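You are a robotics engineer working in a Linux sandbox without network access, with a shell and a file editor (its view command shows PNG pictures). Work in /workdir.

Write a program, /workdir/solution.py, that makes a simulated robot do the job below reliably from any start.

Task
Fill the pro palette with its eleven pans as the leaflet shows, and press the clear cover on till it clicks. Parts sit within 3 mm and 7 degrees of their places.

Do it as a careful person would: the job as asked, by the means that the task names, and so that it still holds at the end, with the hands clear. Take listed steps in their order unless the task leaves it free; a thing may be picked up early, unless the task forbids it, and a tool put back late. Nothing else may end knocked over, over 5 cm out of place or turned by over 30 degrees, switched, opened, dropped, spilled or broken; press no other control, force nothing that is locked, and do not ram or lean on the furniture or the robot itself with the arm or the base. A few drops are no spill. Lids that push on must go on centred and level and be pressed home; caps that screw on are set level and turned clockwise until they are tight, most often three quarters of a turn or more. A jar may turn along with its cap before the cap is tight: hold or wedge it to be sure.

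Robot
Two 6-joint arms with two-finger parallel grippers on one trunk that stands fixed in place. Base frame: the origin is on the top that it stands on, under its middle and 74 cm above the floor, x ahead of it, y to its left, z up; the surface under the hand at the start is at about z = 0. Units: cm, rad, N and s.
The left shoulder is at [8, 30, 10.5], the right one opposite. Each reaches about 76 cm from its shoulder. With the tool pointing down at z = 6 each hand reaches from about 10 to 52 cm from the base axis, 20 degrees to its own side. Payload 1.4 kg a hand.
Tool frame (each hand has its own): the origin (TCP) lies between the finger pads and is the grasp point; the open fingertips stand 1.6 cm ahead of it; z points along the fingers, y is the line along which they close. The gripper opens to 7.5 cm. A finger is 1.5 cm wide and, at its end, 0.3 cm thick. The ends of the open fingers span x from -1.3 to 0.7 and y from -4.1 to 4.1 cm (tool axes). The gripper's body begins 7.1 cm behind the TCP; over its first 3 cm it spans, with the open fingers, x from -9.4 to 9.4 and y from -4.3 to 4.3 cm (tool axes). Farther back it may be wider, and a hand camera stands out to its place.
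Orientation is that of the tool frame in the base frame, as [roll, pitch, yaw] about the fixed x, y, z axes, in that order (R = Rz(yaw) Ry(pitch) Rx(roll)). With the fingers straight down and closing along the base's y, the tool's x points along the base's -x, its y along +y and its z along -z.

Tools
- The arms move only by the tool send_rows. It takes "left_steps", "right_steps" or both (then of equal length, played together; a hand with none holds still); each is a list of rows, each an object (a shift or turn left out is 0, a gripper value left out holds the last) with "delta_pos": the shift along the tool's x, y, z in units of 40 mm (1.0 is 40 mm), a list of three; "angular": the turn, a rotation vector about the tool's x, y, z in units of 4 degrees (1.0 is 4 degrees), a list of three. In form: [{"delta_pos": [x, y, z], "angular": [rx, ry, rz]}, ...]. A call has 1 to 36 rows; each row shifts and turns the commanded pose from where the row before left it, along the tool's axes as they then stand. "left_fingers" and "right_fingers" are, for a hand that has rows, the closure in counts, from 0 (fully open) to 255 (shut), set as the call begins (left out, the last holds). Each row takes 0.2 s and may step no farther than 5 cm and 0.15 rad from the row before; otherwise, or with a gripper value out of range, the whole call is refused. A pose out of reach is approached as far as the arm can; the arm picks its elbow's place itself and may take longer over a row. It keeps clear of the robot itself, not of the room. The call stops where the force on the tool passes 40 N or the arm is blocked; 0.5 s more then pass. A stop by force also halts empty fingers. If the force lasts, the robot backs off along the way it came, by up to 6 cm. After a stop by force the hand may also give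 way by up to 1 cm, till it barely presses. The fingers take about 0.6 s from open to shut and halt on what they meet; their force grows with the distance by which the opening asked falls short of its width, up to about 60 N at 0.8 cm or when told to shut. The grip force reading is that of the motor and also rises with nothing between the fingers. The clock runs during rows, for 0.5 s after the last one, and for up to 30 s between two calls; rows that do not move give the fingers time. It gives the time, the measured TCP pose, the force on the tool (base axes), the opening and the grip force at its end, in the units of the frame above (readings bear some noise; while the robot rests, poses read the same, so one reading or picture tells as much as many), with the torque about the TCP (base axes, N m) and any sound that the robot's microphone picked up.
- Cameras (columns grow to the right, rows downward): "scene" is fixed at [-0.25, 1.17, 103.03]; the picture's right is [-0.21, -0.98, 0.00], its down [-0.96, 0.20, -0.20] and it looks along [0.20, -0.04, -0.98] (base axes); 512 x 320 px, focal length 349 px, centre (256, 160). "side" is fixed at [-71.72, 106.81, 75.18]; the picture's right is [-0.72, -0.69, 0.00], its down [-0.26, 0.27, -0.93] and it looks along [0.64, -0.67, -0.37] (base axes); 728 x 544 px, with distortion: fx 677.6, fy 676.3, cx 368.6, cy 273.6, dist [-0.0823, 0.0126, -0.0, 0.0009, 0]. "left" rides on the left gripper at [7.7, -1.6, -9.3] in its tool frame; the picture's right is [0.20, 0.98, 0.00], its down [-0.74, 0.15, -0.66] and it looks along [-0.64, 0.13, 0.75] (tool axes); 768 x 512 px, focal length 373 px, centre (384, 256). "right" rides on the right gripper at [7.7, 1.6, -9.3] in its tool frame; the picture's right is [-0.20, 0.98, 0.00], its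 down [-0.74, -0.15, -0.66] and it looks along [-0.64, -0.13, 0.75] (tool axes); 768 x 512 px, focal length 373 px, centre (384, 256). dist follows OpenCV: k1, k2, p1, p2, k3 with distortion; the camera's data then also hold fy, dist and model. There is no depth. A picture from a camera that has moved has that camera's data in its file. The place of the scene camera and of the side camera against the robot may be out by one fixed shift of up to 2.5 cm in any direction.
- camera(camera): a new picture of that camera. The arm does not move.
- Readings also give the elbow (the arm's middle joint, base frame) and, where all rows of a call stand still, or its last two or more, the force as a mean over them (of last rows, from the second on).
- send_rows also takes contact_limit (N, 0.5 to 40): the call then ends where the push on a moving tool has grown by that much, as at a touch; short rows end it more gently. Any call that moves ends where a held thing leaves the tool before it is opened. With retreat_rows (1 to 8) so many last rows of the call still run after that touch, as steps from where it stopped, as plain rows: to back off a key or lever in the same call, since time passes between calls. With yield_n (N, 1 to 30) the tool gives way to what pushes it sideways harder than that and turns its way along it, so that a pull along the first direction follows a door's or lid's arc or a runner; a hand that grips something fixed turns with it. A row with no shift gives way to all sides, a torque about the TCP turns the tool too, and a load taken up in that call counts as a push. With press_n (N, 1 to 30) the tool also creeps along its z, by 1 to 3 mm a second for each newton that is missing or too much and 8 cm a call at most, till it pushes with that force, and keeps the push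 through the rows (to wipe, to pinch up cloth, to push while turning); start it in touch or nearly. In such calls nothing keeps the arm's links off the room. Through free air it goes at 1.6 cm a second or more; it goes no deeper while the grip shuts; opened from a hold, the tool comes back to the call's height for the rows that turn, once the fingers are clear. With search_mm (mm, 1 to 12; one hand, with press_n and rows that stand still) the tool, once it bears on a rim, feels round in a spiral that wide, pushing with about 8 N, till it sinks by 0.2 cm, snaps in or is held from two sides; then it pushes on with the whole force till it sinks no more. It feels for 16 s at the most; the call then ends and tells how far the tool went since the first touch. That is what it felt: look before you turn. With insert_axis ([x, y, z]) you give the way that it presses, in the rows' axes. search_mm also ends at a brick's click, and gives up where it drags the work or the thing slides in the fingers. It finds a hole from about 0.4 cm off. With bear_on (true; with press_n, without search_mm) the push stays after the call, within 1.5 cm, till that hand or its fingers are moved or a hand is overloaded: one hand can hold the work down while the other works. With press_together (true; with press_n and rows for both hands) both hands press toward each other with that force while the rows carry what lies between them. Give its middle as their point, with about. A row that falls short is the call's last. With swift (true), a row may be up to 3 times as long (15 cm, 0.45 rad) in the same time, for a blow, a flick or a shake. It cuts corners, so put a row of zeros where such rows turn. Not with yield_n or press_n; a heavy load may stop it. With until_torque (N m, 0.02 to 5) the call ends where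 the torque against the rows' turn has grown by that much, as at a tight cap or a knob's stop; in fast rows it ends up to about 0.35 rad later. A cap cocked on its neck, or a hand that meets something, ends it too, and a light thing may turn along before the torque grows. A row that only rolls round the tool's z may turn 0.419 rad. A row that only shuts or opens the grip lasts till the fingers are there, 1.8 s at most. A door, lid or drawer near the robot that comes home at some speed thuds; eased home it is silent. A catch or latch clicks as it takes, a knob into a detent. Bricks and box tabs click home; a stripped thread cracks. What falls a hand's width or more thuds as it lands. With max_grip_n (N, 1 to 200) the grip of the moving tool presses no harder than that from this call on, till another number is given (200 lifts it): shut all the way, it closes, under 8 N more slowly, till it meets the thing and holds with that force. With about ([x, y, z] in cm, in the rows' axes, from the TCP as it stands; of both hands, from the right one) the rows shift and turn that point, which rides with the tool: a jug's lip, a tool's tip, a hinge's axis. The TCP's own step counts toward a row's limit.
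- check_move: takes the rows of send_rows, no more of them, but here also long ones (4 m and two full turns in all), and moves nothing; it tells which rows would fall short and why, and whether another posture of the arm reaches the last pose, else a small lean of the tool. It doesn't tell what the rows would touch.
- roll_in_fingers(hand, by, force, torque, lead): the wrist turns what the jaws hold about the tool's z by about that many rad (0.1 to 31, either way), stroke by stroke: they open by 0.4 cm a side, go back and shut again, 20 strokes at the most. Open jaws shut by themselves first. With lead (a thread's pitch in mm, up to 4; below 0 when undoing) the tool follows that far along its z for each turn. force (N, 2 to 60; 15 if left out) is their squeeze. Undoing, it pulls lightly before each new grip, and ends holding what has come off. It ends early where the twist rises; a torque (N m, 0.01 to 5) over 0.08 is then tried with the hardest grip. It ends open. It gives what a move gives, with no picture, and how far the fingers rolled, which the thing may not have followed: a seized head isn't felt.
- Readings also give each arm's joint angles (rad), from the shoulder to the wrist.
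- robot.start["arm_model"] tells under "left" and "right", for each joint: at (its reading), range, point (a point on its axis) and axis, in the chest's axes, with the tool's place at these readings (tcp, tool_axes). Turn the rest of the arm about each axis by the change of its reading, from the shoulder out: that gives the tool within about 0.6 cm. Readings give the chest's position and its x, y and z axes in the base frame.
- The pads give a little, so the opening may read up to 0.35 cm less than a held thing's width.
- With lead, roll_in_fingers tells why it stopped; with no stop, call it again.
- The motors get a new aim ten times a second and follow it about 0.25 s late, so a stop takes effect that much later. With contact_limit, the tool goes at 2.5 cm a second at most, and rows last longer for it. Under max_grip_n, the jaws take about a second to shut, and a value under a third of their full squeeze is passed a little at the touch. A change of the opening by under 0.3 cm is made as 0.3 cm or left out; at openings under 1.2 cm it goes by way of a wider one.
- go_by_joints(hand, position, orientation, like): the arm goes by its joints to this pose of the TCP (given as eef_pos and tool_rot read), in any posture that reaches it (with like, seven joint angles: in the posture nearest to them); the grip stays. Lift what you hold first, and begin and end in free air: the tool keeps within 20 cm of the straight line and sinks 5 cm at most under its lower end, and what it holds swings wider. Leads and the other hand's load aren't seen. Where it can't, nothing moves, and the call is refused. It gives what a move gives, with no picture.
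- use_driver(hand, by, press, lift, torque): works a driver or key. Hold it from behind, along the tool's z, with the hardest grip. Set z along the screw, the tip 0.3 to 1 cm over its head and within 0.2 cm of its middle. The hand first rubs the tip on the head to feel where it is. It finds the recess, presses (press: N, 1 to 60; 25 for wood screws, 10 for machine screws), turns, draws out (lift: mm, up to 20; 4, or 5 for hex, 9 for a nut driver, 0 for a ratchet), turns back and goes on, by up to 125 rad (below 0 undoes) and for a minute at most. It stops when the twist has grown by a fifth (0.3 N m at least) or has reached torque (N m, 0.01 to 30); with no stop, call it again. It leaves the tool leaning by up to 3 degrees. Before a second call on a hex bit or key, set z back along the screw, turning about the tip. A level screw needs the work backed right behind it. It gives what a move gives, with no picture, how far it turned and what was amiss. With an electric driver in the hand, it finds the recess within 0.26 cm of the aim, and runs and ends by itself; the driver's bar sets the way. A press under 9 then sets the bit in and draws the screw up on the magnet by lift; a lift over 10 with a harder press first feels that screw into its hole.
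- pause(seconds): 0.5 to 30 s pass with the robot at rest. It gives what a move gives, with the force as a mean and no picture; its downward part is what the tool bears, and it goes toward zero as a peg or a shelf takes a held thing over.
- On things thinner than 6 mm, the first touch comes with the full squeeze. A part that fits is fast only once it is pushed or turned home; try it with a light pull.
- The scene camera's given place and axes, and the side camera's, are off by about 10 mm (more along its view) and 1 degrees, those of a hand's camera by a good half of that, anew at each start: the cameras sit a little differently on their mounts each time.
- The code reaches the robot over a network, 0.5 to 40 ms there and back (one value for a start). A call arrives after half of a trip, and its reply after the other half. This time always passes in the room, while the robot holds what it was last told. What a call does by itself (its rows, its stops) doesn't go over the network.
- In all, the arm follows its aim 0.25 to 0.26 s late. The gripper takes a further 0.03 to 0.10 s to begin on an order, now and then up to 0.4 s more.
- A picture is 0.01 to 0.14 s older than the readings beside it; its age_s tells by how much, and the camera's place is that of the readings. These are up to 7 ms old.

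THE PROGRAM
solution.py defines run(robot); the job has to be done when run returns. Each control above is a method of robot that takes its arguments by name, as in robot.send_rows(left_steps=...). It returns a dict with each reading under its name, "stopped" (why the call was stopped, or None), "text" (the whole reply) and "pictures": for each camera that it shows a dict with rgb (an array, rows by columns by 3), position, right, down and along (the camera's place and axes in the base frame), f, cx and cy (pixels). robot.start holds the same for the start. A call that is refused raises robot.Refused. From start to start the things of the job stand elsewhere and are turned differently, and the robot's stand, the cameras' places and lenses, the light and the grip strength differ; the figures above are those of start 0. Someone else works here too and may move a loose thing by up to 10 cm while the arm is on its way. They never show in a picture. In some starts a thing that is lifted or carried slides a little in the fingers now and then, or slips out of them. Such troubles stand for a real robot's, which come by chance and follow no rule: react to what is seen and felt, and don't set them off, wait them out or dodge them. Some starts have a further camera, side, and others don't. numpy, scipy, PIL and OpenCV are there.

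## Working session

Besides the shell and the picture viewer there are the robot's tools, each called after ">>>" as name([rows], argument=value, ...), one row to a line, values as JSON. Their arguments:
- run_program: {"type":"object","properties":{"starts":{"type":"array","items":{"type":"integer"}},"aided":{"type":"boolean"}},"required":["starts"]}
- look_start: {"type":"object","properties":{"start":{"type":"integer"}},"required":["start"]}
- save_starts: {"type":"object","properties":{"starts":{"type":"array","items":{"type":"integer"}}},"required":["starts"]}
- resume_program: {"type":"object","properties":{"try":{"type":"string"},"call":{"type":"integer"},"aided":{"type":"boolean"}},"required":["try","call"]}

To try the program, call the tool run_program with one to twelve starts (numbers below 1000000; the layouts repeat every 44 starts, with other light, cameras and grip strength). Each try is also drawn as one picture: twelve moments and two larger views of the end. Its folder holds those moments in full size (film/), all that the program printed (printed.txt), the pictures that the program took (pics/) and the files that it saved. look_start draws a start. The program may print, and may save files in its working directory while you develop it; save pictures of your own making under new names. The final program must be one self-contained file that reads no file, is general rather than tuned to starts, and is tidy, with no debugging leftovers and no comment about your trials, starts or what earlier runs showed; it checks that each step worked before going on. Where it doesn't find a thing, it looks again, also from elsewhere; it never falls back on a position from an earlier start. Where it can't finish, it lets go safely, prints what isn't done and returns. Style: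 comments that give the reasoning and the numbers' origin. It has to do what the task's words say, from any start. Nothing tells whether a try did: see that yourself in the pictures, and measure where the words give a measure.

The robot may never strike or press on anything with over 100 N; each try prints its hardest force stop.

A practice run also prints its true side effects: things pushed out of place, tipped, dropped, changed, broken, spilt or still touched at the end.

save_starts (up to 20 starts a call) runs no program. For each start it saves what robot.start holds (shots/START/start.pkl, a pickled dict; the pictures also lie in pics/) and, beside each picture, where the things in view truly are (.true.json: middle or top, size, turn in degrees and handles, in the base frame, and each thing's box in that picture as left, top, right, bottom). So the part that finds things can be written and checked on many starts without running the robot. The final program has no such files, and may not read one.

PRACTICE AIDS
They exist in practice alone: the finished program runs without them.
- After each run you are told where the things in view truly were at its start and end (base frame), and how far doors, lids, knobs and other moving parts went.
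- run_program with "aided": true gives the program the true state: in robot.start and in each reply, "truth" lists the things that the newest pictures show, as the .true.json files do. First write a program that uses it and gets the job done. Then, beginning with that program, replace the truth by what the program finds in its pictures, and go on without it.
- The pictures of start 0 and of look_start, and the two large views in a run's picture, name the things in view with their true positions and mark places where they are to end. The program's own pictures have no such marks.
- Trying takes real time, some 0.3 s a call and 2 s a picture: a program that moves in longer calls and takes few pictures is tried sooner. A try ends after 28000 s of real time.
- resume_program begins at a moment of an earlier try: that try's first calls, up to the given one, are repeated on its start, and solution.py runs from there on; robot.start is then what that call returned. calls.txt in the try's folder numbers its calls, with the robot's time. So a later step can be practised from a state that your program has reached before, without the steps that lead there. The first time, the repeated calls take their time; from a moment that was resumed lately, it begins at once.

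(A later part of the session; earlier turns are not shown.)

```bash
cd /workdir/src; cat d_arm.py f_plan.py
```

```text
# ---------------------------------------------------------------- where the hands truly are

class Calibration:
    """A Kalman filter for what the motor readings don't tell, fed by every sight of the palette.

    For each arm: a fixed error of each joint, its sag under the arm's weight, its backlash, a
    remainder that changes as the arm moves on, the camera's seat, and a fixed shift of all the
    arm's readings. Then the palette's pose.
    """
    OFFSET, SAG, BACKLASH, REST, MOUNT, SHIFT = np.split(np.arange(33), range(6, 33, 6))
    FIRST = {"left": 0, "right": 33}
    PALETTE = np.arange(66, 72)
    REST_SPREAD = 0.002

    def __init__(self):
        # The hands are 2 to 6 degrees from where they are read, and that sits in the three wrist joints.
        arm = np.r_[[0.008, 0.01, 0.02, 0.045, 0.04, 0.04], [0.003] * 3, [0.006] * 3, [0.003] * 6,
                    [self.REST_SPREAD] * 6, [0.02] * 3, [0.003] * 3, [3.0] * 3]
        self.x = np.zeros(72)
        self.P = np.diag(np.square(np.r_[arm, arm, np.zeros(6)]))
        self.mounts, self.palette_guess = {}, None

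    def anchor(self, hand, q):
        """Where an arm stands at first, the shift makes up for the joints' errors: its TCP is read to about 2 mm."""
        H = self.motion(hand, q, np.zeros(6), forward(hand, q)[:3, 3])[:3]
        self.P -= self.P @ H.T @ np.linalg.solve(H @ self.P @ H.T + 0.2 ** 2 * np.eye(3), H @ self.P)

    def part(self, hand, name):
        return self.FIRST[hand] + name

    def pattern(self, hand, q, slack):
        """The matrix that turns the state into the six joint errors."""
        A = np.zeros((6, len(self.x)))
        for name, factor in ((self.OFFSET, 1), (self.SAG, gravity_torque(hand, q)), (self.BACKLASH, slack), (self.REST, 1)):
            A[range(6), self.part(hand, name)] = factor
        return A

    def motion(self, hand, q, slack, at):
        """The matrix that turns a change of the state into the tool's turn and its shift at this point."""
        A, moved = self.pattern(hand, q, slack), self.part(hand, self.SHIFT)
        H = jacobian(hand, q + A @ self.x, at - self.x[moved]) @ A
        H[range(3), moved] = 1
        return H

    def tool(self, hand, q, slack):
        """Where the tool truly is at these readings."""
        return shift(*self.x[self.part(hand, self.SHIFT)]) @ forward(hand, q + self.pattern(hand, q, slack) @ self.x)

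    def reading(self, hand, T):
        """The joints' readings when the tool truly is at T, leaving out the backlash."""
        q = inverse(hand, shift(*-self.x[self.part(hand, self.SHIFT)]) @ T)
        return q - self.pattern(hand, q - self.x[self.part(hand, self.OFFSET)], np.zeros(6)) @ self.x

    def mount(self, hand):
        return self.mounts[hand] @ to_pose(self.x[self.part(hand, self.MOUNT)])

    @property
    def palette(self):
        return self.palette_guess @ to_pose(self.x[self.PALETTE])

    def place_palette(self, T):
        """Starts the palette anew, lying flat at about this place."""
        self.palette_guess = frame(rz(yaw_of(T)), (T[0, 3], T[1, 3], PALETTE_TOP))
        self.x[self.PALETTE] = self.P[self.PALETTE] = self.P[:, self.PALETTE] = 0
        self.P[self.PALETTE, self.PALETTE] = np.square([5, 5, 0.03, 0.002, 0.002, 0.2])

    def loosen_palette(self, by):
        """The palette may have been pushed this far (cm) over the board."""
        self.P[self.PALETTE, self.PALETTE] += np.square([by, by, 0, 0, 0, by / 10])

    def moved(self, hand, by):
        """The remainder is forgotten as the joints move on."""
        rest, keep = self.part(hand, self.REST), np.exp(-np.abs(by) / 0.3 - 0.03)
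        self.x[rest] *= keep
        self.P[rest] *= keep[:, None]
        self.P[:, rest] *= keep
        self.P[rest, rest] += self.REST_SPREAD ** 2 * (1 - keep ** 2)

    def predict(self, hand, q, slack):
        """The palette before the camera, and how that changes with the state."""
        palette = self.palette
        seen = inv(self.tool(hand, q, slack) @ self.mount(hand)) @ palette
        H = -np.kron(np.eye(2), palette[:3, :3].T) @ self.motion(hand, q, slack, palette[:3, 3])
        back = seen[:3, :3].T
        H[:, self.part(hand, self.MOUNT)] = -np.block([[back, back @ np.cross(np.eye(3), seen[:3, 3]).T],
                                                       [np.zeros((3, 3)), back]])
        H[:, self.PALETTE] = np.eye(6)
        return seen, H

    def surprise(self, hand, q, slack, fit):
        """How many standard deviations a fit lies from what was expected."""
        seen, H = self.predict(hand, q, slack)
        miss = to_vector(inv(seen) @ fit.pose)
        return np.sqrt(abs(miss @ fit.information @ np.linalg.solve(H @ self.P @ H.T @ fit.information + np.eye(6), miss)))

    def update(self, hand, q, slack, fit):
        before = self.x.copy()
        for _ in range(3):
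            seen, H = self.predict(hand, q, slack)
            gain = self.P @ H.T @ fit.information @ np.linalg.inv(H @ self.P @ H.T @ fit.information + np.eye(6))
            self.x = before + gain @ (to_vector(inv(seen) @ fit.pose) + H @ (self.x - before))
        self.P -= gain @ H @ self.P
        self.P = (self.P + self.P.T) / 2


# ---------------------------------------------------------------- moving an arm

# How far each joint stays behind its command (rad) when it moves down and up: its friction.
LAG = np.array([[-7, -19, -18, -12, -13, -14], [5, 14, 13, 11, 11, 13]]) / 1000
BACKLASH = 0.004
FULL_GAP = 7.5


class Setback(Exception):
    """A step didn't work out; it is tried again in another way."""


def row(start, end):
    step = to_vector(inv(start) @ end)
    return {"delta_pos": (step[:3] / 4).tolist(), "angular": (step[3:] / (4 * DEG)).tolist()}


def pieces(start, end, length, turn):
    """Into how many pieces of at most this length and turn the way between two poses falls."""
    step = to_vector(inv(start) @ end)
    return int(max(np.linalg.norm(step[:3]) / length, np.linalg.norm(step[3:]) / turn)) + 1


class Arm:
    """One arm. `q` and `command` are in the motors' terms; all else is where the arm truly is."""

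    def __init__(self, robot, hand, calibration):
        self.robot, self.hand, self.calibration = robot, hand, calibration
        self.q, self.slack, self.lag = None, np.zeros(6), LAG.copy()
        self.held, self.hold = None, None  # what the fingers hold, and its pose in the tool frame
        self.width, self.stretch = 0.0, 1.0  # its width, and a factor that corrects its distance from the camera
        self.command, self.clicked, self.partner = None, False, None
        self.read(robot.start)
        calibration.anchor(hand, self.q)

    def read(self, reply):
        h = self.hand
        pose = frame(Rotation.from_euler("xyz", reply[h + "_tool_rot"]).as_matrix(), reply[h + "_eef_pos"])
        q = np.array(reply[h + "_joint angles"])[[0, 1, 3, 4, 5, 6]]  # the third of the seven never moves
        from_pose = inverse(h, pose)
        if np.abs(from_pose - q).max() < 0.004:
            q = from_pose  # the pose is given to 0.1 mm, which the rounded joint angles would spoil
        if self.q is not None:
            self.slack = np.clip(self.slack + (q - self.q) / BACKLASH, -1, 1)
            self.calibration.moved(h, q - self.q)
        self.q, self.text, self.gap = q, reply["text"], reply[h + "_finger_gap"]
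        self.clicked |= any("heard" in line and ("snap" in line or "click" in line) for line in self.text.splitlines())

    @property
    def tool(self):
        return self.calibration.tool(self.hand, self.q, self.slack)

    @property
    def joints(self):
        return inverse(self.hand, self.tool)

    def reading(self, joints):
        return self.calibration.reading(self.hand, forward(self.hand, joints))

    def solve(self, T, margin=0.05):
        """The joint angles for a tool pose; None near a joint's end or with the elbow almost straight."""
        joints = inverse(self.hand, T)
        if joints[2] < 0.45 + 3 * margin:
            return None
        reading = self.calibration.reading(self.hand, T)
        in_range = (reading > Q_LOW + margin).all() and (reading < Q_HIGH - margin).all()
        return joints if in_range and reading[2] > 0.4 + 3 * margin else None

    def resync(self):
        """Rows count from the commanded pose. Where that isn't known, it is set to the present one."""
        if self.command is None:
            self.command, T = self.q.copy(), forward(self.hand, self.q)
            try:
                self.read(self.robot.go_by_joints(
                    hand=self.hand, position=T[:3, 3].tolist(), like=np.insert(self.q, 2, 0).tolist(),
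                    orientation=Rotation.from_matrix(T[:3, :3]).as_euler("xyz").tolist()))
            except self.robot.Refused:
                pass  # the present pose is then the best guess, and the lags that are learnt take up the rest

    def cut(self, a, b):
        """The way between two joint commands in pieces that a row may have (5 cm, 0.15 rad)."""
        if pieces(forward(self.hand, a), forward(self.hand, b), 4.8, 0.14) == 1:
            return [b]
        return self.cut(a, (a + b) / 2) + self.cut((a + b) / 2, b)

    def send(self, commands, gap=None, **options):
        """Sends joint commands as rows."""
        h, path = self.hand, [self.command]
        if gap is not None:
            options[h + "_fingers"] = int(np.clip(round(255 * (1 - gap / FULL_GAP)), 0, 255))
        for command in commands:
            path += self.cut(path[-1], command)
        for first in range(0, len(path) - 1, 36):
            poses = [forward(h, q) for q in path[first:first + 37]]
            try:
                reply = self.robot.send_rows(**{h + "_steps": [row(a, b) for a, b in zip(poses, poses[1:])]}, **options)
            except self.robot.Refused as why:
                raise Setback(f"a move of the {h} arm was refused: {why}")
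            self.read(reply)
            trouble = reply["stopped"] or ("out of reach" in self.text and "a row was out of reach")
            if "commanded pose is now the measured one" in self.text:  # that goes for both arms
                self.partner.read(reply)
                self.command, self.partner.command = self.q.copy(), None
            elif trouble or "press_n" in options:
                self.command = None
            else:
                self.command = path[first + len(poses) - 1]
            if self.held is not None and self.gap < self.width - 0.6:
                raise Setback(f"the {self.let_go().name} slipped out")
            if trouble and "press_n" not in options:
                raise Setback(f"the {h} arm stopped: {trouble}")

    def follow(self, path, free=True, settle=3, **options):
        """Runs through these joint angles, each command leading its joint by the friction's lag.

        In free air the lag that is left at the end is learnt, so a repeated move comes closer.
        """
        self.resync()
        commands, command, at, slack, way = [], self.command, self.q, self.slack, np.zeros(6)
        backlash = self.calibration.x[self.calibration.part(self.hand, Calibration.BACKLASH)]
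        for goal in map(self.reading, path):
            ahead = goal - backlash * slack - at
            moves = np.abs(ahead) > 0.0012
            way, slack = np.where(moves, np.sign(ahead), way), np.where(moves, np.sign(ahead), slack)
            at = np.where(moves, goal - backlash * slack, at)
            command = np.where(moves, at + np.where(way > 0, self.lag[1], self.lag[0]), command)
            commands.append(command)
        self.send(commands + commands[-1:] * settle, **options)
        if free and np.abs(command - self.q).max() > 0.045:
            self.command = None  # twice what friction explains: the command isn't what it was thought to be
        elif free:
            for j in np.flatnonzero(way):
                k = int(way[j] > 0)
                self.lag[k, j] += 0.4 * (np.clip(command[j] - self.q[j], LAG[k, j] - 0.012, LAG[k, j] + 0.012) - self.lag[k, j])

    def straight(self, start, end, step):
        """The joint angles along a straight move of the tool."""
        count, d = pieces(start, end, step, 0.08), to_vector(inv(start) @ end)
        path = [self.solve(start @ to_pose(d * k / count), -0.02) for k in range(1, count + 1)]
        if any(joints is None for joints in path):
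            raise Setback(f"a straight move is out of the {self.hand} arm's reach")
        return path

    def line(self, T, step, **options):
        self.follow(self.straight(self.tool, T, step), **options)

    def dipped(self, joints, point, z):
        """The joint angles at which the shoulder alone has brought a point of the tool frame to height z."""
        joints = joints.copy()
        for _ in range(2):
            at = apply(forward(self.hand, joints), point)
            joints[1] += (z - at[2]) / jacobian(self.hand, joints, at)[2, 1]
        return joints

    def trim(self, point, target):
        """Corrects the wrist till a dip of the shoulder would take `point` to within 0.4 mm of `target`.

        Joints stick and slip, so each move ends some 0.5 mm off by chance: the fewer move, the better.
        """
        for _ in range(7):
            joints = self.dipped(self.joints, point, target[2])
            miss = (target - apply(forward(self.hand, joints), point))[:2]
            if np.linalg.norm(miss) < 0.04:
                return
            turn = np.linalg.solve(jacobian(self.hand, joints, target)[:2, 3:5], miss)
            self.follow([self.joints + np.r_[0, 0, 0, np.clip(turn, -0.02, 0.02), 0]], settle=2)

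    def take(self, part, hold):
        self.held, self.hold, self.stretch = part, hold, 1.0
        self.width = self.gap + 0.13  # the pads give that much

    def let_go(self):
        """Forgets the held part, which now has to be looked for under the hand."""
        part, self.held = self.held, None
        part.note(self.tool @ self.hold, np.inf)
        return part

    def stay(self, rows, **options):
        """Rows that stand still, while the fingers move or the tool presses."""
        self.resync()
        self.send([self.command] * rows, **options)


# ---------------------------------------------------------------- keeping clear of things
# An arm and what it holds are a set of balls (x, y, z, radius). Everything else is a block with
# rounded upright edges. The robot's own sizes come from the tool's description and from where
# check_move says that the arm would meet the robot's body; they agree with that to about 3 mm.

TRAVEL_HEIGHT = 5.2  # of fingertips and held things: 1 cm over the cover's handle, the highest thing that lies about
PLATE_EDGE = 39.5    # how far the arms' plates reach to each side
WORK_HALF = 58       # the table is free for this far to each side of the palette
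LEAFLET_MARGIN = 1.2  # its place is known to about that
OWN_MARGIN = 0.5     # from the robot's body, as a command leads the arm by about that


@functools.cache
def hand_balls(hand, gap):
    """The fingers, slice by slice (z, outward from the pad, radius, the balls' x), the gripper's body and the camera."""
    slices = ((1.3, 0.15, 0.17, (0.42, 0, -0.42)), (0.95, 0.18, 0.2, (0.4, -0.15, -0.7)),
              (0.6, 0.21, 0.22, (0.37, -0.35, -1.05)), (-0.4, 0.3, 0.32, (0.3, -0.8, -1.9)),
              (-1.5, 0.42, 0.45, (0.2, -1.3, -2.8)), (-3.2, 0.8, 0.85, (-0.1, -2.1, -4.1)),
              (-5.3, 1.2, 1.3, (-0.6, -3.3, -6)))
    fingers = [[x, s * (y + gap / 2), z, radius] for s in (1, -1) for z, y, radius, xs in slices for x in xs]
    body = [[x, y, -6.6, 0.6] for x in (-9, -6.75, -4.5, -2.25, 0) for y in (-3.85, -1.3, 1.3, 3.85)
            if x in (-9, 0) or abs(y) > 3]
    body += [[x, y, -9, 1.3] for x in (-8.1, -4.5, -1) for y in (-3, 3)] + [[-3.5, 0, z, 3.5] for z in (-11, -14, -17)]
    camera = [[8.6, -1.9 * SIDE[hand], -10.7, 1.5], [4.7, -SIDE[hand], -11, 0.8], [1, 0, -12, 0.8]]
    return np.array(fingers + body + camera)


def tool_balls(hand, gap, held=None, hold=None):
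    balls = hand_balls(hand, round(gap, 1))
    if held is None:
        return balls
    points = apply(hold, held.hull())
    return np.vstack([balls, np.c_[points, np.full(len(points), 0.01)]])


def arm_balls(hand, joints, in_tool):
    """The balls of the hand and forearm, and those of the shoulder and upper arm."""
    tool, p, axes = chain(hand, joints)
    wrist = [[*(p[4] + SIDE[hand] * d * axes[4]), 3.1] for d in (4.4, 6.8)] + [[*p[3], 3.6], [*(p[3] + p[4]) / 2, 3.3]]
    forearm = [[*(p[3] + t * (p[2] - p[3]) + [0, 0, 3 * t]), 3.6 + t] for t in (0.2, 0.4, 0.6, 0.8, 1)]
    upper = [[*(0.8 * p[1] + 0.2 * p[0] - [0, 0, 0.9]), 5.6], [*(p[1] + 0.134 * (p[2] - p[1])), 4.9]]
    upper += [[*(p[1] + t * (p[2] - p[1])), 3.8] for t in (0.3, 0.4, 0.5, 0.6, 0.75)]
    return np.vstack([np.c_[apply(tool, in_tool[:, :3]), in_tool[:, 3]], wrist, forearm]), np.array(upper)


def block(top, half, height, radius=0.0, margin=0.0):
    """An obstacle that hangs `height` under the pose `top`; `margin` is to be kept from it."""
    return inv(top @ shift(z=-height / 2)), np.array([half[0] - radius, half[1] - radius, height / 2, radius, margin])


def blocks_of(part, margin=0.0):
    blocks = [block(part.pose, part.half, part.height, part.half[0] * part.is_round, margin)]
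    if part.is_cover:
        blocks.append(block(part.pose @ shift(z=HANDLE_HEIGHT), HANDLE_HALF, HANDLE_HEIGHT, 0, margin))
    return blocks


def floor(height):
    return block(shift(z=height), (300, 300), 50)


@functools.cache
def robot_blocks():
    """The scene camera's post (foot, collar and leaning pole) and the arms' plates."""
    post = [block(shift(z=5.3), (5.45, 5.45), 6, 5.45), block(shift(z=9.9), (3.4, 3.4), 6, 3.4),
            block(shift(0.45, 0, 8) @ frame(ry(-0.35)) @ shift(z=45), (2.3, 2.3), 45, 2.3)]
    return post + [block(shift(*shoulder(hand)[:2], 5.1), (3.2, 10.3), 6, 3.2, 1.35) for hand in SIDE]


def distances(points, blocks):
    """From each point to each block, less the block's margin."""
    poses, sizes = (np.array(column) for column in zip(*blocks))
    out = np.abs(np.einsum("bij,pj->pbi", poses[:, :3, :3], points) + poses[:, :3, 3]) - sizes[:, :3]
    level_, upright = out[..., :2], out[..., 2]
    level_ = np.linalg.norm(np.maximum(level_, 0), axis=2) + np.minimum(level_.max(2), 0) - sizes[:, 3]
    return np.hypot(np.maximum(level_, 0), np.maximum(upright, 0)) + np.minimum(np.maximum(level_, upright), 0) - sizes[:, 4]


def between(a, b):
    """The least distance between two sets of balls."""
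    return (np.linalg.norm(a[:, None, :3] - b[:, :3], axis=2) - a[:, 3:] - b[:, 3]).min()


class Room:
    """What one arm, with these balls in its tool frame, has to keep clear of."""

    def __init__(self, arm, in_tool, blocks, other_arm):
        self.arm, self.in_tool, self.blocks, self.other_arm = arm, in_tool, blocks, other_arm

    def from_robot(self, balls, upper):
        return min((distances(balls[:, :3], robot_blocks()) - balls[:, 3:]).min(), between(balls[:len(self.in_tool)], upper))

    def clearance(self, joints):
        balls, upper = arm_balls(self.arm.hand, joints, self.in_tool)
        own = self.from_robot(balls, upper)
        if own < 4:  # the controller guards the robot's body too, and it goes by the motors' readings
            own = min(own, self.from_robot(*arm_balls(self.arm.hand, self.arm.reading(joints), self.in_tool)) - OWN_MARGIN)
        things = (distances(balls[:, :3], self.blocks) - balls[:, 3:]).min()
        return min(own, things, between(np.vstack([balls, upper]), self.other_arm) - 2)

    def leg(self, a, b, least):
        """A way straight in the joints, but with the tool's height changing evenly; None with less room than `least`."""
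        hand, path = self.arm.hand, {}
        start, end = forward(hand, a), forward(hand, b)
        count = int(max(np.linalg.norm(jacobian(hand, q, T[:3, 3])[:3] @ (b - a)) for q, T in ((a, start), (b, end))) / 2.6)
        count = max(count, int(np.abs(b - a).max() / 0.09), pieces(start, end, 2.6, 0.09))
        for k in sorted(range(1, count), key=lambda k: -(k & -k)):  # coarse steps first: a blocked leg is soon known
            even = a + k / count * (b - a)
            T = forward(hand, even)
            T[2, 3] = start[2, 3] + k / count * (end[2, 3] - start[2, 3])
            joints = self.arm.solve(T, 0.0)
            path[k] = even if joints is None else joints
            if self.clearance(path[k]) < least:
                return None
        return [path[k] for k in range(1, count)] + [b]

    def way_points(self, ends):
        """Yields poses to go by: first the handy ones, then ever more for the tight spots."""
        hand, tools = self.arm.hand, [forward(self.arm.hand, end) for end in ends]
        swings, rolls = -SIDE[hand] * ends[:, 0], SIDE[hand] * ends[:, 5]
        yield ([shift(z=rise) @ T for T in tools for rise in (2, 6)]
               + [around(hand, *values) for values in itertools.product(swings, (22, 31), (9, 13), {0, *rolls.round(1)})])
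        yield ([shift(*away * way[:2], rise) @ T
                for T in tools for way in circle(1, 0, 8)[0] for away, rise in ((3, 1), (8, 3))]
               + [shift(z=rise) @ forward(hand, np.r_[q, end[1:]])
                  for end in ends for q in np.linspace(*ends[:, 0], 5) for rise in (0.5, 3)])
        low, high = [min(swings) - 0.3, 13, 6, min(rolls) - 0.6, -0.8], [max(swings) + 0.3, 34, 16, max(rolls) + 0.6, 0.5]
        yield [around(hand, *values) for values in np.random.default_rng(0).uniform(low, high, (150, 5))]

    def route(self, goal):
        """The shortest clear way from where the arm is; or None."""
        nodes, legs = [self.arm.joints, goal], {}
        for poses in self.way_points(np.array(nodes)):
            nodes += [joints for joints in map(self.arm.solve, poses) if joints is not None]
            path = self.shortest(nodes, legs)
            if path is not None:
                return path
        return None

    def shortest(self, nodes, legs):
        """From the first node to the second. A leg is checked, and noted in `legs`, only once a best way wants it."""
        # The arm cuts corners by up to 1 cm; less is accepted only where an end itself has less.
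        room = np.minimum([self.clearance(joints) for joints in nodes], 1.0)
        length = np.linalg.norm((np.array(nodes)[:, None] - np.array(nodes)) * [3, 3, 3, 1, 1, 0.6], axis=2) + 0.1
        length[2 + np.flatnonzero(room[2:] < min(room[:2].max(), 0.6))] = np.inf
        for _ in range(1000):
            before, stops = dijkstra(length, indices=0, return_predecessors=True)[1], [1]
            if before[1] < 0:
                break
            while stops[0] != 0:
                stops.insert(0, before[stops[0]])
            for i, j in zip(stops, stops[1:]):
                if (i, j) not in legs:
                    legs[i, j] = self.leg(nodes[i], nodes[j], min(room[i], room[j]) - 0.2)
                if legs[i, j] is None:
                    length[i, j] = np.inf
                    break
            else:
                return [joints for i, j in zip(stops, stops[1:]) for joints in legs[i, j] + [nodes[j]]]
        return None


# ---------------------------------------------------------------- ways to grip a part

class Grip:
    """`hold` is the part's pose in the tool frame, `width` what lies between the pads, `gap` their
    opening on the way down; `cost` is what speaks against this grip. The fingers stop `short` of the middle."""

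    def __init__(self, yaw, pitch, tip_height, width, spare, cost, short=0.0):
        # Pitched, a corner of the fingertip (0.55 cm from its middle) reaches lowest. The steeper
        # the pitch, the nearer that corner is brought to the part's middle, where a round one is touched.
        ahead = np.sign(pitch) * (0.55 * (np.cos(pitch) - np.cos(2 * pitch)) - short)
        tip = frame(pointing_down(yaw, pitch), rz(yaw) @ [ahead, 0, tip_height + 0.55 * abs(np.sin(pitch))])
        self.hold = inv(tip @ shift(z=-TIP))
        self.pitch, self.width, self.gap, self.cost = pitch, width, min(width + 2 * spare, FULL_GAP), cost
        # The way out, in the part's frame. Steep pitches serve in tight spots, where the hand has to back out as well.
        self.way = -pointing_down(yaw, 0.7 * pitch * (abs(pitch) > 20 * DEG))[:, 2]


def grips_of(part):
    if part.is_cover:  # by the handle, best lengthwise, as the pads then leave it least play
        return [Grip(k * np.pi / 2, pitch * DEG, 0.3, 2 * HANDLE_HALF[1 - k % 2], 0.9, k % 2 + abs(pitch) / 10)
                for k in range(4) for pitch in (0, 10, -10, 20)]
    # A seated pan stands out by 0.8 cm: the fingertips may reach down 0.65 cm of that. A round pan
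    # comes to sit some 1 mm deeper in the fingers than it was aimed at.
    yaws = np.arange(24) * np.pi / 12 if part.is_round else np.arange(4) * np.pi / 2
    width = lambda yaw: 2 * part.half[1 - round(yaw / (np.pi / 2)) % 2]
    # One that stands on its side is taken so that the hand can swing it most of the way back.
    pitches = (50, 57, 64, 71) if tilt_of(part.pose) > 55 * DEG else (0, 8, 15, 22, 29, 36, 43, 50)
    # Right by the robot's own body the fingers can't get to a pan's middle. With the pads' edge 4 mm
    # short of it, a round wall meets them at 17 degrees, which friction holds while the pan is moved away.
    kinds = ((0.65, 0.8, 0, 0), (0.65, 0.4, 0.5, 0), (0.45, 0.25, 2, 0), (1.0, 0.4, 9, 0.5), (1.0, 0.4, 14, 0.95))
    return [Grip(yaw, pitch * DEG, 0.06 * part.is_round - depth, width(yaw), spare, cost + (pitch / 20) ** 2, short)
            for yaw in yaws for pitch in np.unique(np.outer(pitches, (1, -1))) for depth, spare, cost, short in kinds]
```

```bash
cd /workdir/src; cat e_find.py g_scene.py
```

```text
# ---------------------------------------------------------------- finding things

GAMMA = 1.6  # blur mixes light, not pixel values: at this gamma a colour's edge shows where it truly is


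class View:
    """A hand-camera picture, white-balanced on the grey fingers, with the readings that go with it."""

    def __init__(self, arm, rgb):
        self.hand, self.calibration, self.q, self.slack = arm.hand, arm.calibration, arm.q, arm.slack
        self.mask = finger_mask(self.calibration.mount(self.hand), arm.gap)
        image = prepare(rgb)
        white = image[:400][cv2.erode(self.mask, np.ones((25, 25), np.uint8))[:400] > 0].mean(0)
        clipped, image = np.clip((image - 244) / 8, 0, 1), image * (white.mean() / white)
        self.image = image + clipped * (image.max(2, keepdims=True) - image)  # or overexposed white would come out tinted
        self.light = np.percentile(self.image[self.mask == 0].mean(1), 85)

    @property
    def camera(self):
        return self.calibration.tool(self.hand, self.q, self.slack) @ self.calibration.mount(self.hand)

    def linear(self):
        return 200 * (np.maximum(self.image, 0) / 200) ** GAMMA

    def on_plane(self, pixels, z):
        """Where the rays through these pixels meet a level plane (far off if they miss it)."""
        camera = self.camera
        rays = np.c_[(pixels - CENTRE) / FOCAL, np.ones(len(pixels))] @ camera[:3, :3].T
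        return camera[:3, 3] + rays * (z - camera[2, 3]) / np.minimum(rays[:, 2:], -0.01)

    def scan(self, evidence, points, weights, places, yaws):
        """For a model stood at each yaw and place on the table, the evidence at its points."""
        back = inv(self.camera)
        evidence = (evidence * (self.mask == 0)).astype(np.float32)
        origins = apply(back, np.c_[places, np.zeros(len(places))]).astype(np.float32)
        scores = []
        for yaw in yaws:
            P = origins[:, None] + (points @ (back[:3, :3] @ rz(yaw)).T).astype(np.float32)
            u = np.where(P[..., 2:] > 2, project(P), -9).astype(np.float32)
            scores.append(cv2.remap(evidence, u[..., 0], u[..., 1], cv2.INTER_NEAREST) @ weights)
        return np.array(scores)


def workplace(step):
    """Places on the table that an arm can reach (60 cm from its axis, with the hand tilted out)."""
    places = grid(np.arange(TABLE_BACK, 64, step), span(72, step))
    reach = np.min([np.linalg.norm(places - shoulder(hand)[:2], axis=1) for hand in SIDE], 0)
    return places[(reach < 60) & (reach > 8)]


def best_places(scores, places, yaws, count):
    """The best (score, place, yaw) of a scan, clearly apart from each other."""
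    scores, best = scores.copy(), []
    for _ in range(count):
        i, j = np.unravel_index(scores.argmax(), scores.shape)
        best.append((scores[i, j], places[j], yaws[i]))
        scores[np.ix_(np.abs(wrap(yaws - yaws[i], np.pi)) < 0.4, np.linalg.norm(places - places[j], axis=1) < 4)] = -np.inf
    return best


def spread_of(fit):
    """How well the picture alone fixes a fit's place (cm)."""
    return np.sqrt(np.trace(np.linalg.inv(fit.information + np.diag([1e-2] * 3 + [1e2] * 3))[:3, :3]))


def palette_edges(pans, eye):
    """The palette's outline as seen from `eye` (its frame), its empty wells and its seated pans."""
    # Which rim of a side stands against the light depends on the angle at which its wall faces the eye: the
    # insert's from behind; then the ledge's, as at a graze the glossy wall mirrors the board; then the foot's.
    edges = []
    for half, z, corner, least, most in ((INSERT_HALF, 0, 0.4, -90, -25), (WALL_HALF, -WALL_LEDGE, 0.5, -25, 13),
                                         (WALL_HALF, -WALL_FOOT, 2.2, 18, 90)):
        points, out = rectangle(*half, z, 20, corner)
        angle = np.arctan2(((eye - points) * out).sum(1), eye[2] - z) / DEG
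        edges.append(Edges(points, out, GREY)[(least <= angle) & (angle < most)])
    edges = edges[0] + edges[1] + edges[2]
    for pan in pans:
        if pan.seated:
            points, out = pan.outline(-PAN_RIM)
            edges += Edges(apply(pan.seat, points), out, -chroma(pan.colour), ceiling=0, play=WELL_PLAY)
        else:
            points, out = pan.outline(WELL_PLAY, SEAT_DEPTH - PAN_HEIGHT)
            edges += Edges(apply(pan.seat, points), out, GREY)
    return edges


def fit_palette(view, pans, guess, mask, reaches):
    edges = palette_edges(pans, inv(guess)[:3, 3])
    behind_pans = np.zeros_like(mask)
    for pan in pans:
        if pan.seated:
            cover_up(behind_pans, apply(guess @ pan.seat, pan.hull(0.1)))
    edges = edges[visible(behind_pans, edges.in_picture(guess)[0]) | (edges.points[:, 2] > 0)]
    return Fit(view.image, mask, edges, guess, [1, 1, 1, 0.06, 0.06, 0.06], reaches, view.light / 100)


def refit_palette(view, pans, guess, mask):
    """The palette's fit from a guess that may be 3 cm and 8 degrees out."""
    edges = palette_edges(pans, inv(guess)[:3, 3])[::3]
    turned = [guess @ frame(rz(yaw)) for yaw in span(8, 2) * DEG]
    guess = slide(view.image, mask, edges, turned, grid(span(3, 0.25), span(3, 0.25), span(2.4, 1.2)), 2, 0.04)
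    return fit_palette(view, pans, guess, mask, (10, 7, 5, 3, 2, 2))


def find_palette(view, pans):
    """A dark oblong with a light surround, proved by its wells. Returns its fit, or None."""
    dark = np.clip((0.62 - cv2.GaussianBlur(view.image[..., 0], (0, 0), 3) / view.light) / 0.15, -1, 1)
    inside = np.c_[grid(span(5.4, 1.8), span(8.4, 2.1)), np.full(63, PALETTE_TOP)]
    around = rectangle(CASE_HALF[0] + 2.2, CASE_HALF[1] + 2.2, BOARD_TOP + 1, 12, 0.5)[0]
    weights = np.r_[np.full(len(inside), 0.6 / len(inside)), np.full(len(around), -0.4 / len(around))]
    places, yaws = workplace(1.5), np.arange(-90, 90, 10) * DEG
    for score, place, yaw in best_places(view.scan(dark, np.vstack([inside, around]), weights, places, yaws), places, yaws, 2):
        for turn in (0, np.pi) if score > 0.45 else ():
            fit = refit_palette(view, pans, inv(view.camera) @ frame(rz(yaw + turn), (*place, PALETTE_TOP)), view.mask)
            if fit.match > 0.68 and fit.seen > 200:
                return fit
    return None


def find_leaflet(views):
    """The leaflet's pose, from its pattern of dark pictures in all these views; or None."""
    left, up = grid(span(27, 1.5), np.arange(1.5, 26, 1.5)).T
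    printed = sum(dark * (left > a) * (left < b) * (up > c) * (up < d) for a, b, c, d, dark in LEAFLET_PRINT)
    points, weights = on_leaflet(left, up), (printed - printed.mean()) / np.sum((printed - printed.mean()) ** 2)
    darkness = []
    for view in views:
        grey = cv2.GaussianBlur(view.image.mean(2), (0, 0), 3)
        darkness.append(np.clip(1 - grey / np.maximum(cv2.dilate(grey, np.ones((91, 91), np.uint8)), 1), 0, 0.6) - 0.15)
    places, yaws = grid(np.arange(36, 62, 1.5), span(48, 1.5)), span(12, 6) * DEG
    for step in (0.4, None):
        scores = sum(view.scan(dark, points, weights, places, yaws) for view, dark in zip(views, darkness))
        score, place, yaw = best_places(scores, places, yaws, 1)[0]
        if step:
            places, yaws = place + grid(span(2, step), span(2, step)), yaw + span(4.5, 1.5) * DEG
    return frame(rz(yaw), (*place, 0)) if score > 0.3 else None  # a view of the whole sheet would score 1


def fit_cover(view, guess, spread, reaches):
    """Fits both edges of the gold band; the clear body itself hardly shows."""
    inner = np.array(CASE_HALF) - BAND_WIDTH
    edges = Edges(*rectangle(*CASE_HALF, 0, 30, 0.5), -chroma(GOLD)) + Edges(*rectangle(*inner, 0, 30, 0.5), chroma(GOLD))
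    return Fit(view.image, view.mask, edges, guess, spread, reaches, view.light / 120)


def find_cover(view, places, height):
    """A thin gold frame at about this height. Returns its fit, or None."""
    gold = (view.image @ chroma(GOLD).astype(np.float32)) / (view.image.mean(2) + 20)
    thin = cv2.morphologyEx(cv2.GaussianBlur(gold, (0, 0), 1), cv2.MORPH_TOPHAT, np.ones((23, 23), np.uint8))
    band = np.clip(thin / 0.09 - 0.4, 0, 1)
    points = rectangle(*CASE_HALF, height, 16, 0.5)[0]
    weights, yaws = np.full(len(points), 1 / len(points)), np.arange(-90, 90, 6) * DEG
    wide, narrow = (cv2.GaussianBlur(cv2.dilate(band, np.ones((k, k), np.uint8)), (0, 0), k / 4) - 0.3 for k in (19, 7))
    best = None
    for score, place, yaw in best_places(view.scan(wide, points, weights, places, yaws), places, yaws, 4):
        if score < 0.12:
            break
        near, turns = place + grid(span(1.6, 0.2), span(1.6, 0.2)), yaw + span(6, 1.5) * DEG
        _, place, yaw = best_places(view.scan(narrow, points, weights, near, turns), near, turns, 1)[0]
        guess = inv(view.camera) @ frame(rz(yaw), (*place, height))
        fit = fit_cover(view, guess, [1, 1, 0.6, 0.06, 0.06, 0.08], (16, 12, 8, 5, 3, 2, 2))
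        if fit.match > 0.65 and fit.seen > 100 and spread_of(fit) < 0.5:
            if best is None or fit.match ** 2 * fit.seen > best.match ** 2 * best.seen:
                best = fit
    return best


def tint(colour):
    """A colour's hue and saturation as a point in a plane, whatever its brightness."""
    r, g, b = colour / max(np.mean(colour), 1)
    return np.array([r - (g + b) / 2, 0.866 * (g - b)])


def tint_error(pan, colour):
    """Under 1 for the pan's own colour. Its hue holds to a few degrees, but glare pales it, a dark one to under half."""
    own, seen = tint(pan.colour), tint(colour)
    own = own * np.clip(seen @ own / (own @ own), 1 / (1 + (76 / pan.colour.mean()) ** 2.2), 1)
    return np.linalg.norm(seen - own) / (0.06 + 0.24 * np.linalg.norm(own))


def fit_pan(view, pan, guess, shift_by, lift_by, tilt_by, reaches, held=False):
    """Fits the edge between a pan's colour and its metal rim."""
    spread = [shift_by, shift_by, lift_by, *np.broadcast_to(tilt_by, 2), 1e-3 if pan.is_round else 0.3]
    weakest = 0.6 + 0.025 * np.linalg.norm(pan.colour - pan.colour.mean())
    outline = pan.outline(-(SQUARE_RIM if len(pan.symmetry) == 4 and not held else PAN_RIM))
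    edges = Edges(*outline, -chroma(pan.colour), ceiling=0)
    if np.linalg.norm(guess[:3, 3]) < 23:
        # This near, the rim is wide enough to show its own tint and, round a dark pan, its brightness.
        # That counts: a tenth of a pixel is 0.25 mm in a held pan's distance.
        metal, colour, dark = unit(METAL ** GAMMA), pan.colour ** GAMMA, np.clip(2 - pan.colour.mean() / 80, 0, 1)
        edges = Edges(*outline, unit(metal * (colour @ metal) - colour) + 0.15 * metal * dark)
    mask = view.mask * (not held)  # the fingers hide nothing of a held pan's top
    fit = Fit(view.linear, mask, edges, guess, spread, reaches, weakest)
    inner = project(apply(fit.pose, pan.outline(-0.7)[0]))
    colours = sample(view.image, inner[None])[0][visible(view.mask, inner)]
    lit = colours[np.argsort(-colours.sum(1))[:len(colours) // (3 if held else 1)]]  # the fingers' shade drains the colour
    if len(colours) < 10 or fit.seen < 16 or tint_error(pan, np.median(lit, 0)) > 1:
        fit.match = 0.0
    return fit


def even_patches(view):
    """The outline and colour of each patch of even colour, at three tolerances."""
    soft = cv2.GaussianBlur(view.image, (0, 0), 0.9)
    slope = np.hypot(cv2.Sobel(soft, cv2.CV_32F, 1, 0), cv2.Sobel(soft, cv2.CV_32F, 0, 1)).max(2) / 8 / view.light
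    for limit in (0.018, 0.009, 0.04):
        even = ((slope < limit) & (view.mask == 0)).astype(np.uint8)
        even = cv2.morphologyEx(even, cv2.MORPH_OPEN, np.ones((2, 2), np.uint8))
        _, labels, boxes, _ = cv2.connectedComponentsWithStats(even, connectivity=4)
        for label, (x, y, w, h, area) in enumerate(boxes):
            if label and 20 < area < 60000 and area > 0.25 * w * h:
                patch = labels[y:y + h, x:x + w] == label
                outline = cv2.convexHull(cv2.findNonZero(patch.astype(np.uint8)))[:, 0] + [x, y]
                yield outline, np.median(soft[y:y + h, x:x + w][patch], 0)


def find_pans(view, pans, ground, hidden):
    """Each of these pans that shows in the view, with its fit.

    ground(point) is the height of what a pan would lie on there; hidden(eye, point) rules out
    places behind the leaflet, whose print shows pans too.
    """
    def offer(pan, fit):
        if fit.match > (found[pan].match + 0.05 if pan in found else 0.8):
            found[pan] = fit

    camera, found = view.camera, {}
    for outline, colour in even_patches(view):
        for pan in pans:
            # A pan shows 0.8 to 1.75 times its own brightness, by the light's angle.
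            shade = colour.mean() / pan.colour.mean() * 190 / max(view.light, 150)
            if tint_error(pan, colour) > 1 or not 0.55 < shade < 2 or (pan in found and found[pan].match > 0.9):
                continue
            under = ground(view.on_plane(outline, BOARD_TOP + PAN_HEIGHT).mean(0))
            (x, y), size, angle = cv2.minAreaRect(view.on_plane(outline, under + PAN_HEIGHT)[:, :2].astype(np.float32))
            middle = np.array([x, y, under + PAN_HEIGHT])
            distance = np.linalg.norm(middle - camera[:3, 3])
            if distance > 60 or hidden(camera[:3, 3], middle):
                continue
            # The patch lacks the blurred border, some 3 px wide.
            scale = (np.sort(size) + 6 * distance / FOCAL) / (2 * np.array(pan.half))
            guess = inv(camera) @ frame(rz((angle + 90 * (size[0] > size[1])) * DEG), middle)
            fits = [fit_lying_pan(view, pan, guess)] if scale[0] > 0.45 and scale[1] > 0.6 and scale.max() < 1.8 else []
            is_flat = any(fit.match > 0.8 and tilt_of(camera @ fit.pose) < 5 * DEG for fit in fits)
            if pan.handled and not is_flat and distance < 35 and 0.6 < scale.max() < 3:
                # An ellipse is the picture of two circles. One that stands upright is hardly so by chance: it goes first.
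                fits = fit_standing_pan(view, pan, view.on_plane(outline, under + pan.half[0]).mean(0)) + fits
            for fit in fits:
                offer(pan, fit)
    for pan in pans:
        if pan not in found and pan.pose is not None:  # at a slant, a leaning pan's patch doesn't show its size
            guess = inv(camera) @ pan.pose
            offer(pan, fit_pan(view, pan, guess, 0.5, 0.3, 0.03, reaches_for(guess)))
    return found


def reaches_for(guess):
    """Search distances (px) for a pan whose edge may be 4.5 mm from this guess."""
    reach = int(np.clip(0.45 * FOCAL / max(guess[2, 3], 1), 4, 12))
    return reach, reach, (reach + 2) // 2, 2, 2


def fit_lying_pan(view, pan, guess):
    """Most pans lie flat, but one may lean on the board's edge or on the rim of a well."""
    reaches = reaches_for(guess)
    flat = fit_pan(view, pan, guess, 1, 0.4, 0.015, reaches)
    free = fit_pan(view, pan, flat.pose, 1, 0.5, 0.3, reaches[2:])
    if flat.match > 0.85 and (free.match < flat.match - 0.1 or tilt_of(view.camera @ free.pose) < 5 * DEG):
        return flat
    for way in np.arange(4) * np.pi / 2 if free.match < 0.9 else ():
        leaning = guess @ to_pose([0, 0, 0, 0.45 * np.cos(way), 0.45 * np.sin(way), 0])
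        free = max(free, fit_pan(view, pan, leaning, 1, 0.5, 0.3, reaches), key=lambda fit: fit.match)
    fits = [free]
    if pan.is_round and free.match > 0.8:  # an ellipse is the picture of two circles, half a turn about the ray apart
        twin = to_pose(np.r_[0, 0, 0, np.pi * unit(free.pose[:3, 3])]) @ free.pose
        fits.append(fit_pan(view, pan, twin, 1, 0.5, 0.3, reaches[2:]))
    fits = [fit for fit in fits if tilt_of(view.camera @ fit.pose) < 55 * DEG and fit.match > free.match - 0.1]
    return max(fits, key=lambda fit: wall_shows(view, pan, fit.pose), default=flat)


def wall_shows(view, pan, pose):
    """How much of the wall that would face the camera ends in an edge, be that to a lighter or a darker ground."""
    points, out = pan.outline(0, -pan.height)
    facing = ((inv(pose)[:3, 3] - points) * out).sum(1) > 0
    u, n = Edges(points, out, GREY).in_picture(pose)
    rises = [find_edges(view.image, u, n, Edges(points, out, sign * GREY), 1.5)[1] for sign in (1, -1)]
    shown = facing & visible(view.mask, u)
    return np.clip(np.max(rises, 0)[shown] / (view.light / 60), 0, 1).sum() / max(shown.sum(), 1)


def fit_standing_pan(view, pan, middle):
    """A pan that has slipped from the fingers may stand on its side. Returns the fits of one whose face is about here."""
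    camera = view.camera
    towards = np.arctan2(*(camera[:3, 3] - middle)[1::-1])
    guesses = [inv(camera) @ frame(rz(towards + turn) @ ry(np.pi / 2), middle) for turn in span(75, 15) * DEG]
    fits = [fit_pan(view, pan, guess, 0.4, 0.4, (0.2, 0.015), reaches_for(guess)) for guess in guesses]
    return [fit for fit in fits if abs(tilt_of(camera @ fit.pose) - np.pi / 2) < 6 * DEG]


def fit_in_fingers(view, part, hold, aside):
    """The fit of a part that sat between the fingers like `hold`, and is at most `aside` off their middle; or None."""
    mount = view.calibration.mount(view.hand)

    def fit_from(hold):
        if part.is_cover:
            return fit_cover(view, inv(mount) @ hold, [0.3, 0.3, 0.3, 0.06, 0.06, 0.06], (14, 8, 5, 3, 2, 2))
        return fit_pan(view, part, inv(mount) @ hold, 0.4, 0.5, 0.12, (10, 6, 3, 2, 2), held=True)

    fit = fit_from(hold)
    if fit.match < 0.85:  # it may have slid or pivoted since
        pivots = (0, 0.06, -0.06, 0.15, -0.15) if part.is_cover else (0, 0.3, -0.3, 0.6, -0.6)
        guesses = [shift(x, 0, TIP + z) @ frame(ry(pivot)) @ shift(z=-TIP) @ hold
                   for x in (0, 0.5, -0.5) for z in (0, 0.4, -0.4) for pivot in pivots]
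        other = fit_from(mount @ max(map(fit_from, guesses), key=lambda fit: fit.match).pose)
        between_pads = abs((mount @ other.pose)[1, 3]) < aside and abs((mount @ other.pose)[1, 2]) < 0.1
        if between_pads and other.match > max(0.75, fit.match + 0.08):
            fit = other
    return fit if fit.match > 0.6 else None


# ---------------------------------------------------------------- what is known of the table

class Scene:
    """Where everything was last seen, and what that means for the arms."""

    def __init__(self, calibration):
        self.calibration = calibration
        self.pans = make_pans()
        self.cover = Part("cover", GOLD, CASE_HALF, COVER_HEIGHT, (0, 0))
        self.leaflet, self.leaflet_margin = None, LEAFLET_MARGIN
        # A wall may stand right beside an arm's plate. This much (cm to each side) is known to be free.
        self.free = {hand: PLATE_EDGE for hand in SIDE}

    @property
    def parts(self):
        return self.pans + [self.cover]

    @property
    def has_palette(self):
        return self.calibration.palette_guess is not None

    def seat_of(self, part):
        return self.calibration.palette @ part.seat

    def tall_blocks(self):
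        blocks = []
        for hand, s in SIDE.items():
            free = max(self.free[hand], s * self.calibration.palette[1, 3] + WORK_HALF if self.has_palette else 0)
            blocks.append(block(shift(0, s * (free + 50), 100), (150, 50), 150))
        if self.leaflet is None:  # till it is found, nothing goes farther ahead than the fingers stood at the start
            return blocks + [block(shift(72, 0, 14), (26, 100), 14), block(shift(77, 0, 30), (26, 100), 16)]
        sheet = self.leaflet @ frame(ry(LEAFLET_LEAN)) @ shift(2, 0, LEAFLET_LENGTH)
        return blocks + [block(sheet, (2, LEAFLET_HALF), LEAFLET_LENGTH, 0, self.leaflet_margin)]

    def ground_blocks(self, sunk=0.0):
        palette = shift(z=-sunk) @ level(self.calibration.palette)
        return [floor(-sunk), block(palette @ shift(BOARD_MIDDLE, 0, BOARD_TOP - PALETTE_TOP), BOARD_HALF, 3),
                block(palette @ shift(z=-0.05), CASE_HALF, 3),
                block(palette @ shift(z=1.4 - PALETTE_TOP), np.add(CASE_HALF, 0.9), 3)]  # its brackets, 1.4 cm high

    def part_blocks(self, but):
        for part in self.parts:
            if part.seated:
                part.pose = self.seat_of(part)
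        return [b for part in self.parts if part is not but and part.pose is not None for b in blocks_of(part)]

    def ground(self, point):
        """The height of what a thing would lie on there."""
        x, y, _ = apply(inv(self.calibration.palette), point)
        if abs(x) < CASE_HALF[0] and abs(y) < CASE_HALF[1]:
            return PALETTE_TOP
        return BOARD_TOP if abs(x - BOARD_MIDDLE) < BOARD_HALF[0] and abs(y) < BOARD_HALF[1] else 0.0

    def top_under(self, part, pose):
        """The height at which a part would meet something on its way straight down from this pose."""
        points, blocks = apply(pose, part.hull()) * [1, 1, 0], self.ground_blocks() + self.part_blocks(part)
        return next(z for z in np.arange(TRAVEL_HEIGHT, -1, -0.1) if distances(points + z * UP, blocks).min() < 0.05)

    def hidden(self, eye, points):
        """Whether the leaflet stands between the eye and a point, or the point is off the work table."""
        points = np.asarray(points)
        off_table = points[..., 0] < TABLE_BACK
        if self.has_palette:
            off_table |= np.abs(points[..., 1] - self.calibration.palette[1, 3]) > WORK_HALF - 5
        if self.leaflet is None:
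            return off_table | (points[..., 0] > 44)
        back = inv(self.leaflet @ frame(ry(LEAFLET_LEAN)))
        eye, points = apply(back, eye), apply(back, points)
        crossing = eye + (points - eye) * (eye[0] / np.minimum(eye[0] - points[..., :1], -1e-6))
        return off_table | (points[..., 0] > 0) & (np.abs(crossing[..., 1]) < LEAFLET_HALF + 0.5)

    def sight(self, camera, mask, points):
        """How well a camera there would show each point: 1 up to 28 cm away, 0 from 55 cm on."""
        P = apply(inv(camera), points)
        shown = (P[:, 2] > 3) & visible(mask, project(P)) & ~self.hidden(camera[:3, 3], points)
        return shown * np.clip((55 - np.linalg.norm(P, axis=1)) / 27, 0, 1)

    def see_palette(self, view, mask, afresh=False):
        """Fits the palette, if it shows, and lets the calibration learn from it."""
        calibration, state = self.calibration, (view.hand, view.q, view.slack)
        good = lambda fit: fit is not None and fit.match > 0.7 and fit.seen > 80
        fit = None
        if self.has_palette:
            guess = calibration.predict(*state)[0]
            fit = fit_palette(view, self.pans, guess, mask, (7, 4, 2, 2))
            if fit.seen > 200 and fit.match < 0.8:
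                fit = max(fit, refit_palette(view, self.pans, guess, mask), key=lambda fit: fit.match)
        if afresh and not good(fit):
            fit = find_palette(view, self.pans)
        if not good(fit):
            return False
        if not self.has_palette:
            calibration.place_palette(view.camera @ fit.pose)
        if calibration.surprise(*state, fit) > 7:
            if fit.match < 0.8 or fit.seen < 200:
                return False
            calibration.loosen_palette(1.0)
        calibration.update(*state, fit)
        return True

    def see_parts(self, view, parts):
        """Notes where these parts lie, if the view shows them better than before or elsewhere."""
        camera = view.camera
        fits = find_pans(view, [part for part in parts if not part.is_cover], self.ground, self.hidden)
        if self.cover in parts:
            fit = None
            if self.cover.pose is not None:
                fit = fit_cover(view, inv(camera) @ self.cover.pose, [1, 1, 0.6, 0.06, 0.06, 0.08], (16, 12, 8, 5, 3, 2, 2))
            if fit is None or (fit.seen > 100 and fit.match < 0.65):
                fit = find_cover(view, workplace(1.2), BOARD_TOP + COVER_HEIGHT)
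            if fit is None:  # it may have fallen onto the palette
                places = self.calibration.palette[:2, 3] + grid(span(13, 1.2), span(17, 1.2))
                fit = find_cover(view, places, PALETTE_TOP + COVER_HEIGHT)
            if fit is not None and fit.match > 0.65 and fit.seen > 100:
                fits[self.cover] = fit
        for part, fit in fits.items():
            pose, doubt = camera @ fit.pose, (0.02 * np.linalg.norm(fit.pose[:3, 3]) + spread_of(fit)) * (6 - 5 * fit.match)
            moved = (part.pose is not None and np.linalg.norm((pose - part.pose)[:3, 3]) > doubt + part.doubt + 1
                     and self.sight(camera, view.mask, part.pose[None, :3, 3])[0] > 0.5)
            # Half seen, the cover's gold handle can pass for a pan.
            is_handle = (not part.is_cover and self.cover.pose is not None
                         and np.linalg.norm((pose - self.cover.pose)[:2, 3]) < 4)
            if (doubt < part.doubt or moved) and not is_handle:
                part.note(pose, doubt)

    def misfit(self, part, pose):
        """How far a part at this pose is from home: sideways, upward, tilted, turned."""
        off = inv(self.seat_of(part)) @ pose
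        foot = apply(off, [0, 0, -part.height])
        turn = 0.0 if part.is_round else wrap(yaw_of(off), part.symmetry[1])
        return np.hypot(foot[0], foot[1]), off[2, 3], tilt_of(off), abs(turn)

    def is_home(self, view, part):
        """Whether the view shows the part in its seat. Off it, a pan is 0.6 cm higher or leans by 6 degrees and more."""
        guess = inv(view.camera) @ self.seat_of(part)
        if part.is_cover:
            fit = fit_cover(view, guess, [0.3, 0.3, 0.3, 0.03, 0.03, 0.03], (8, 5, 3, 2, 2))
        else:
            fit = fit_pan(view, part, guess, 0.08, 0.3, 0.1, (7, 4, 2, 2))
        aside, above, tilt, turn = self.misfit(part, view.camera @ fit.pose)
        is_level = tilt < (2 if part.is_cover else 5) * DEG
        return fit.match > 0.7 and aside < 0.25 and -0.45 < above < 0.2 and is_level and turn < 5 * DEG
```

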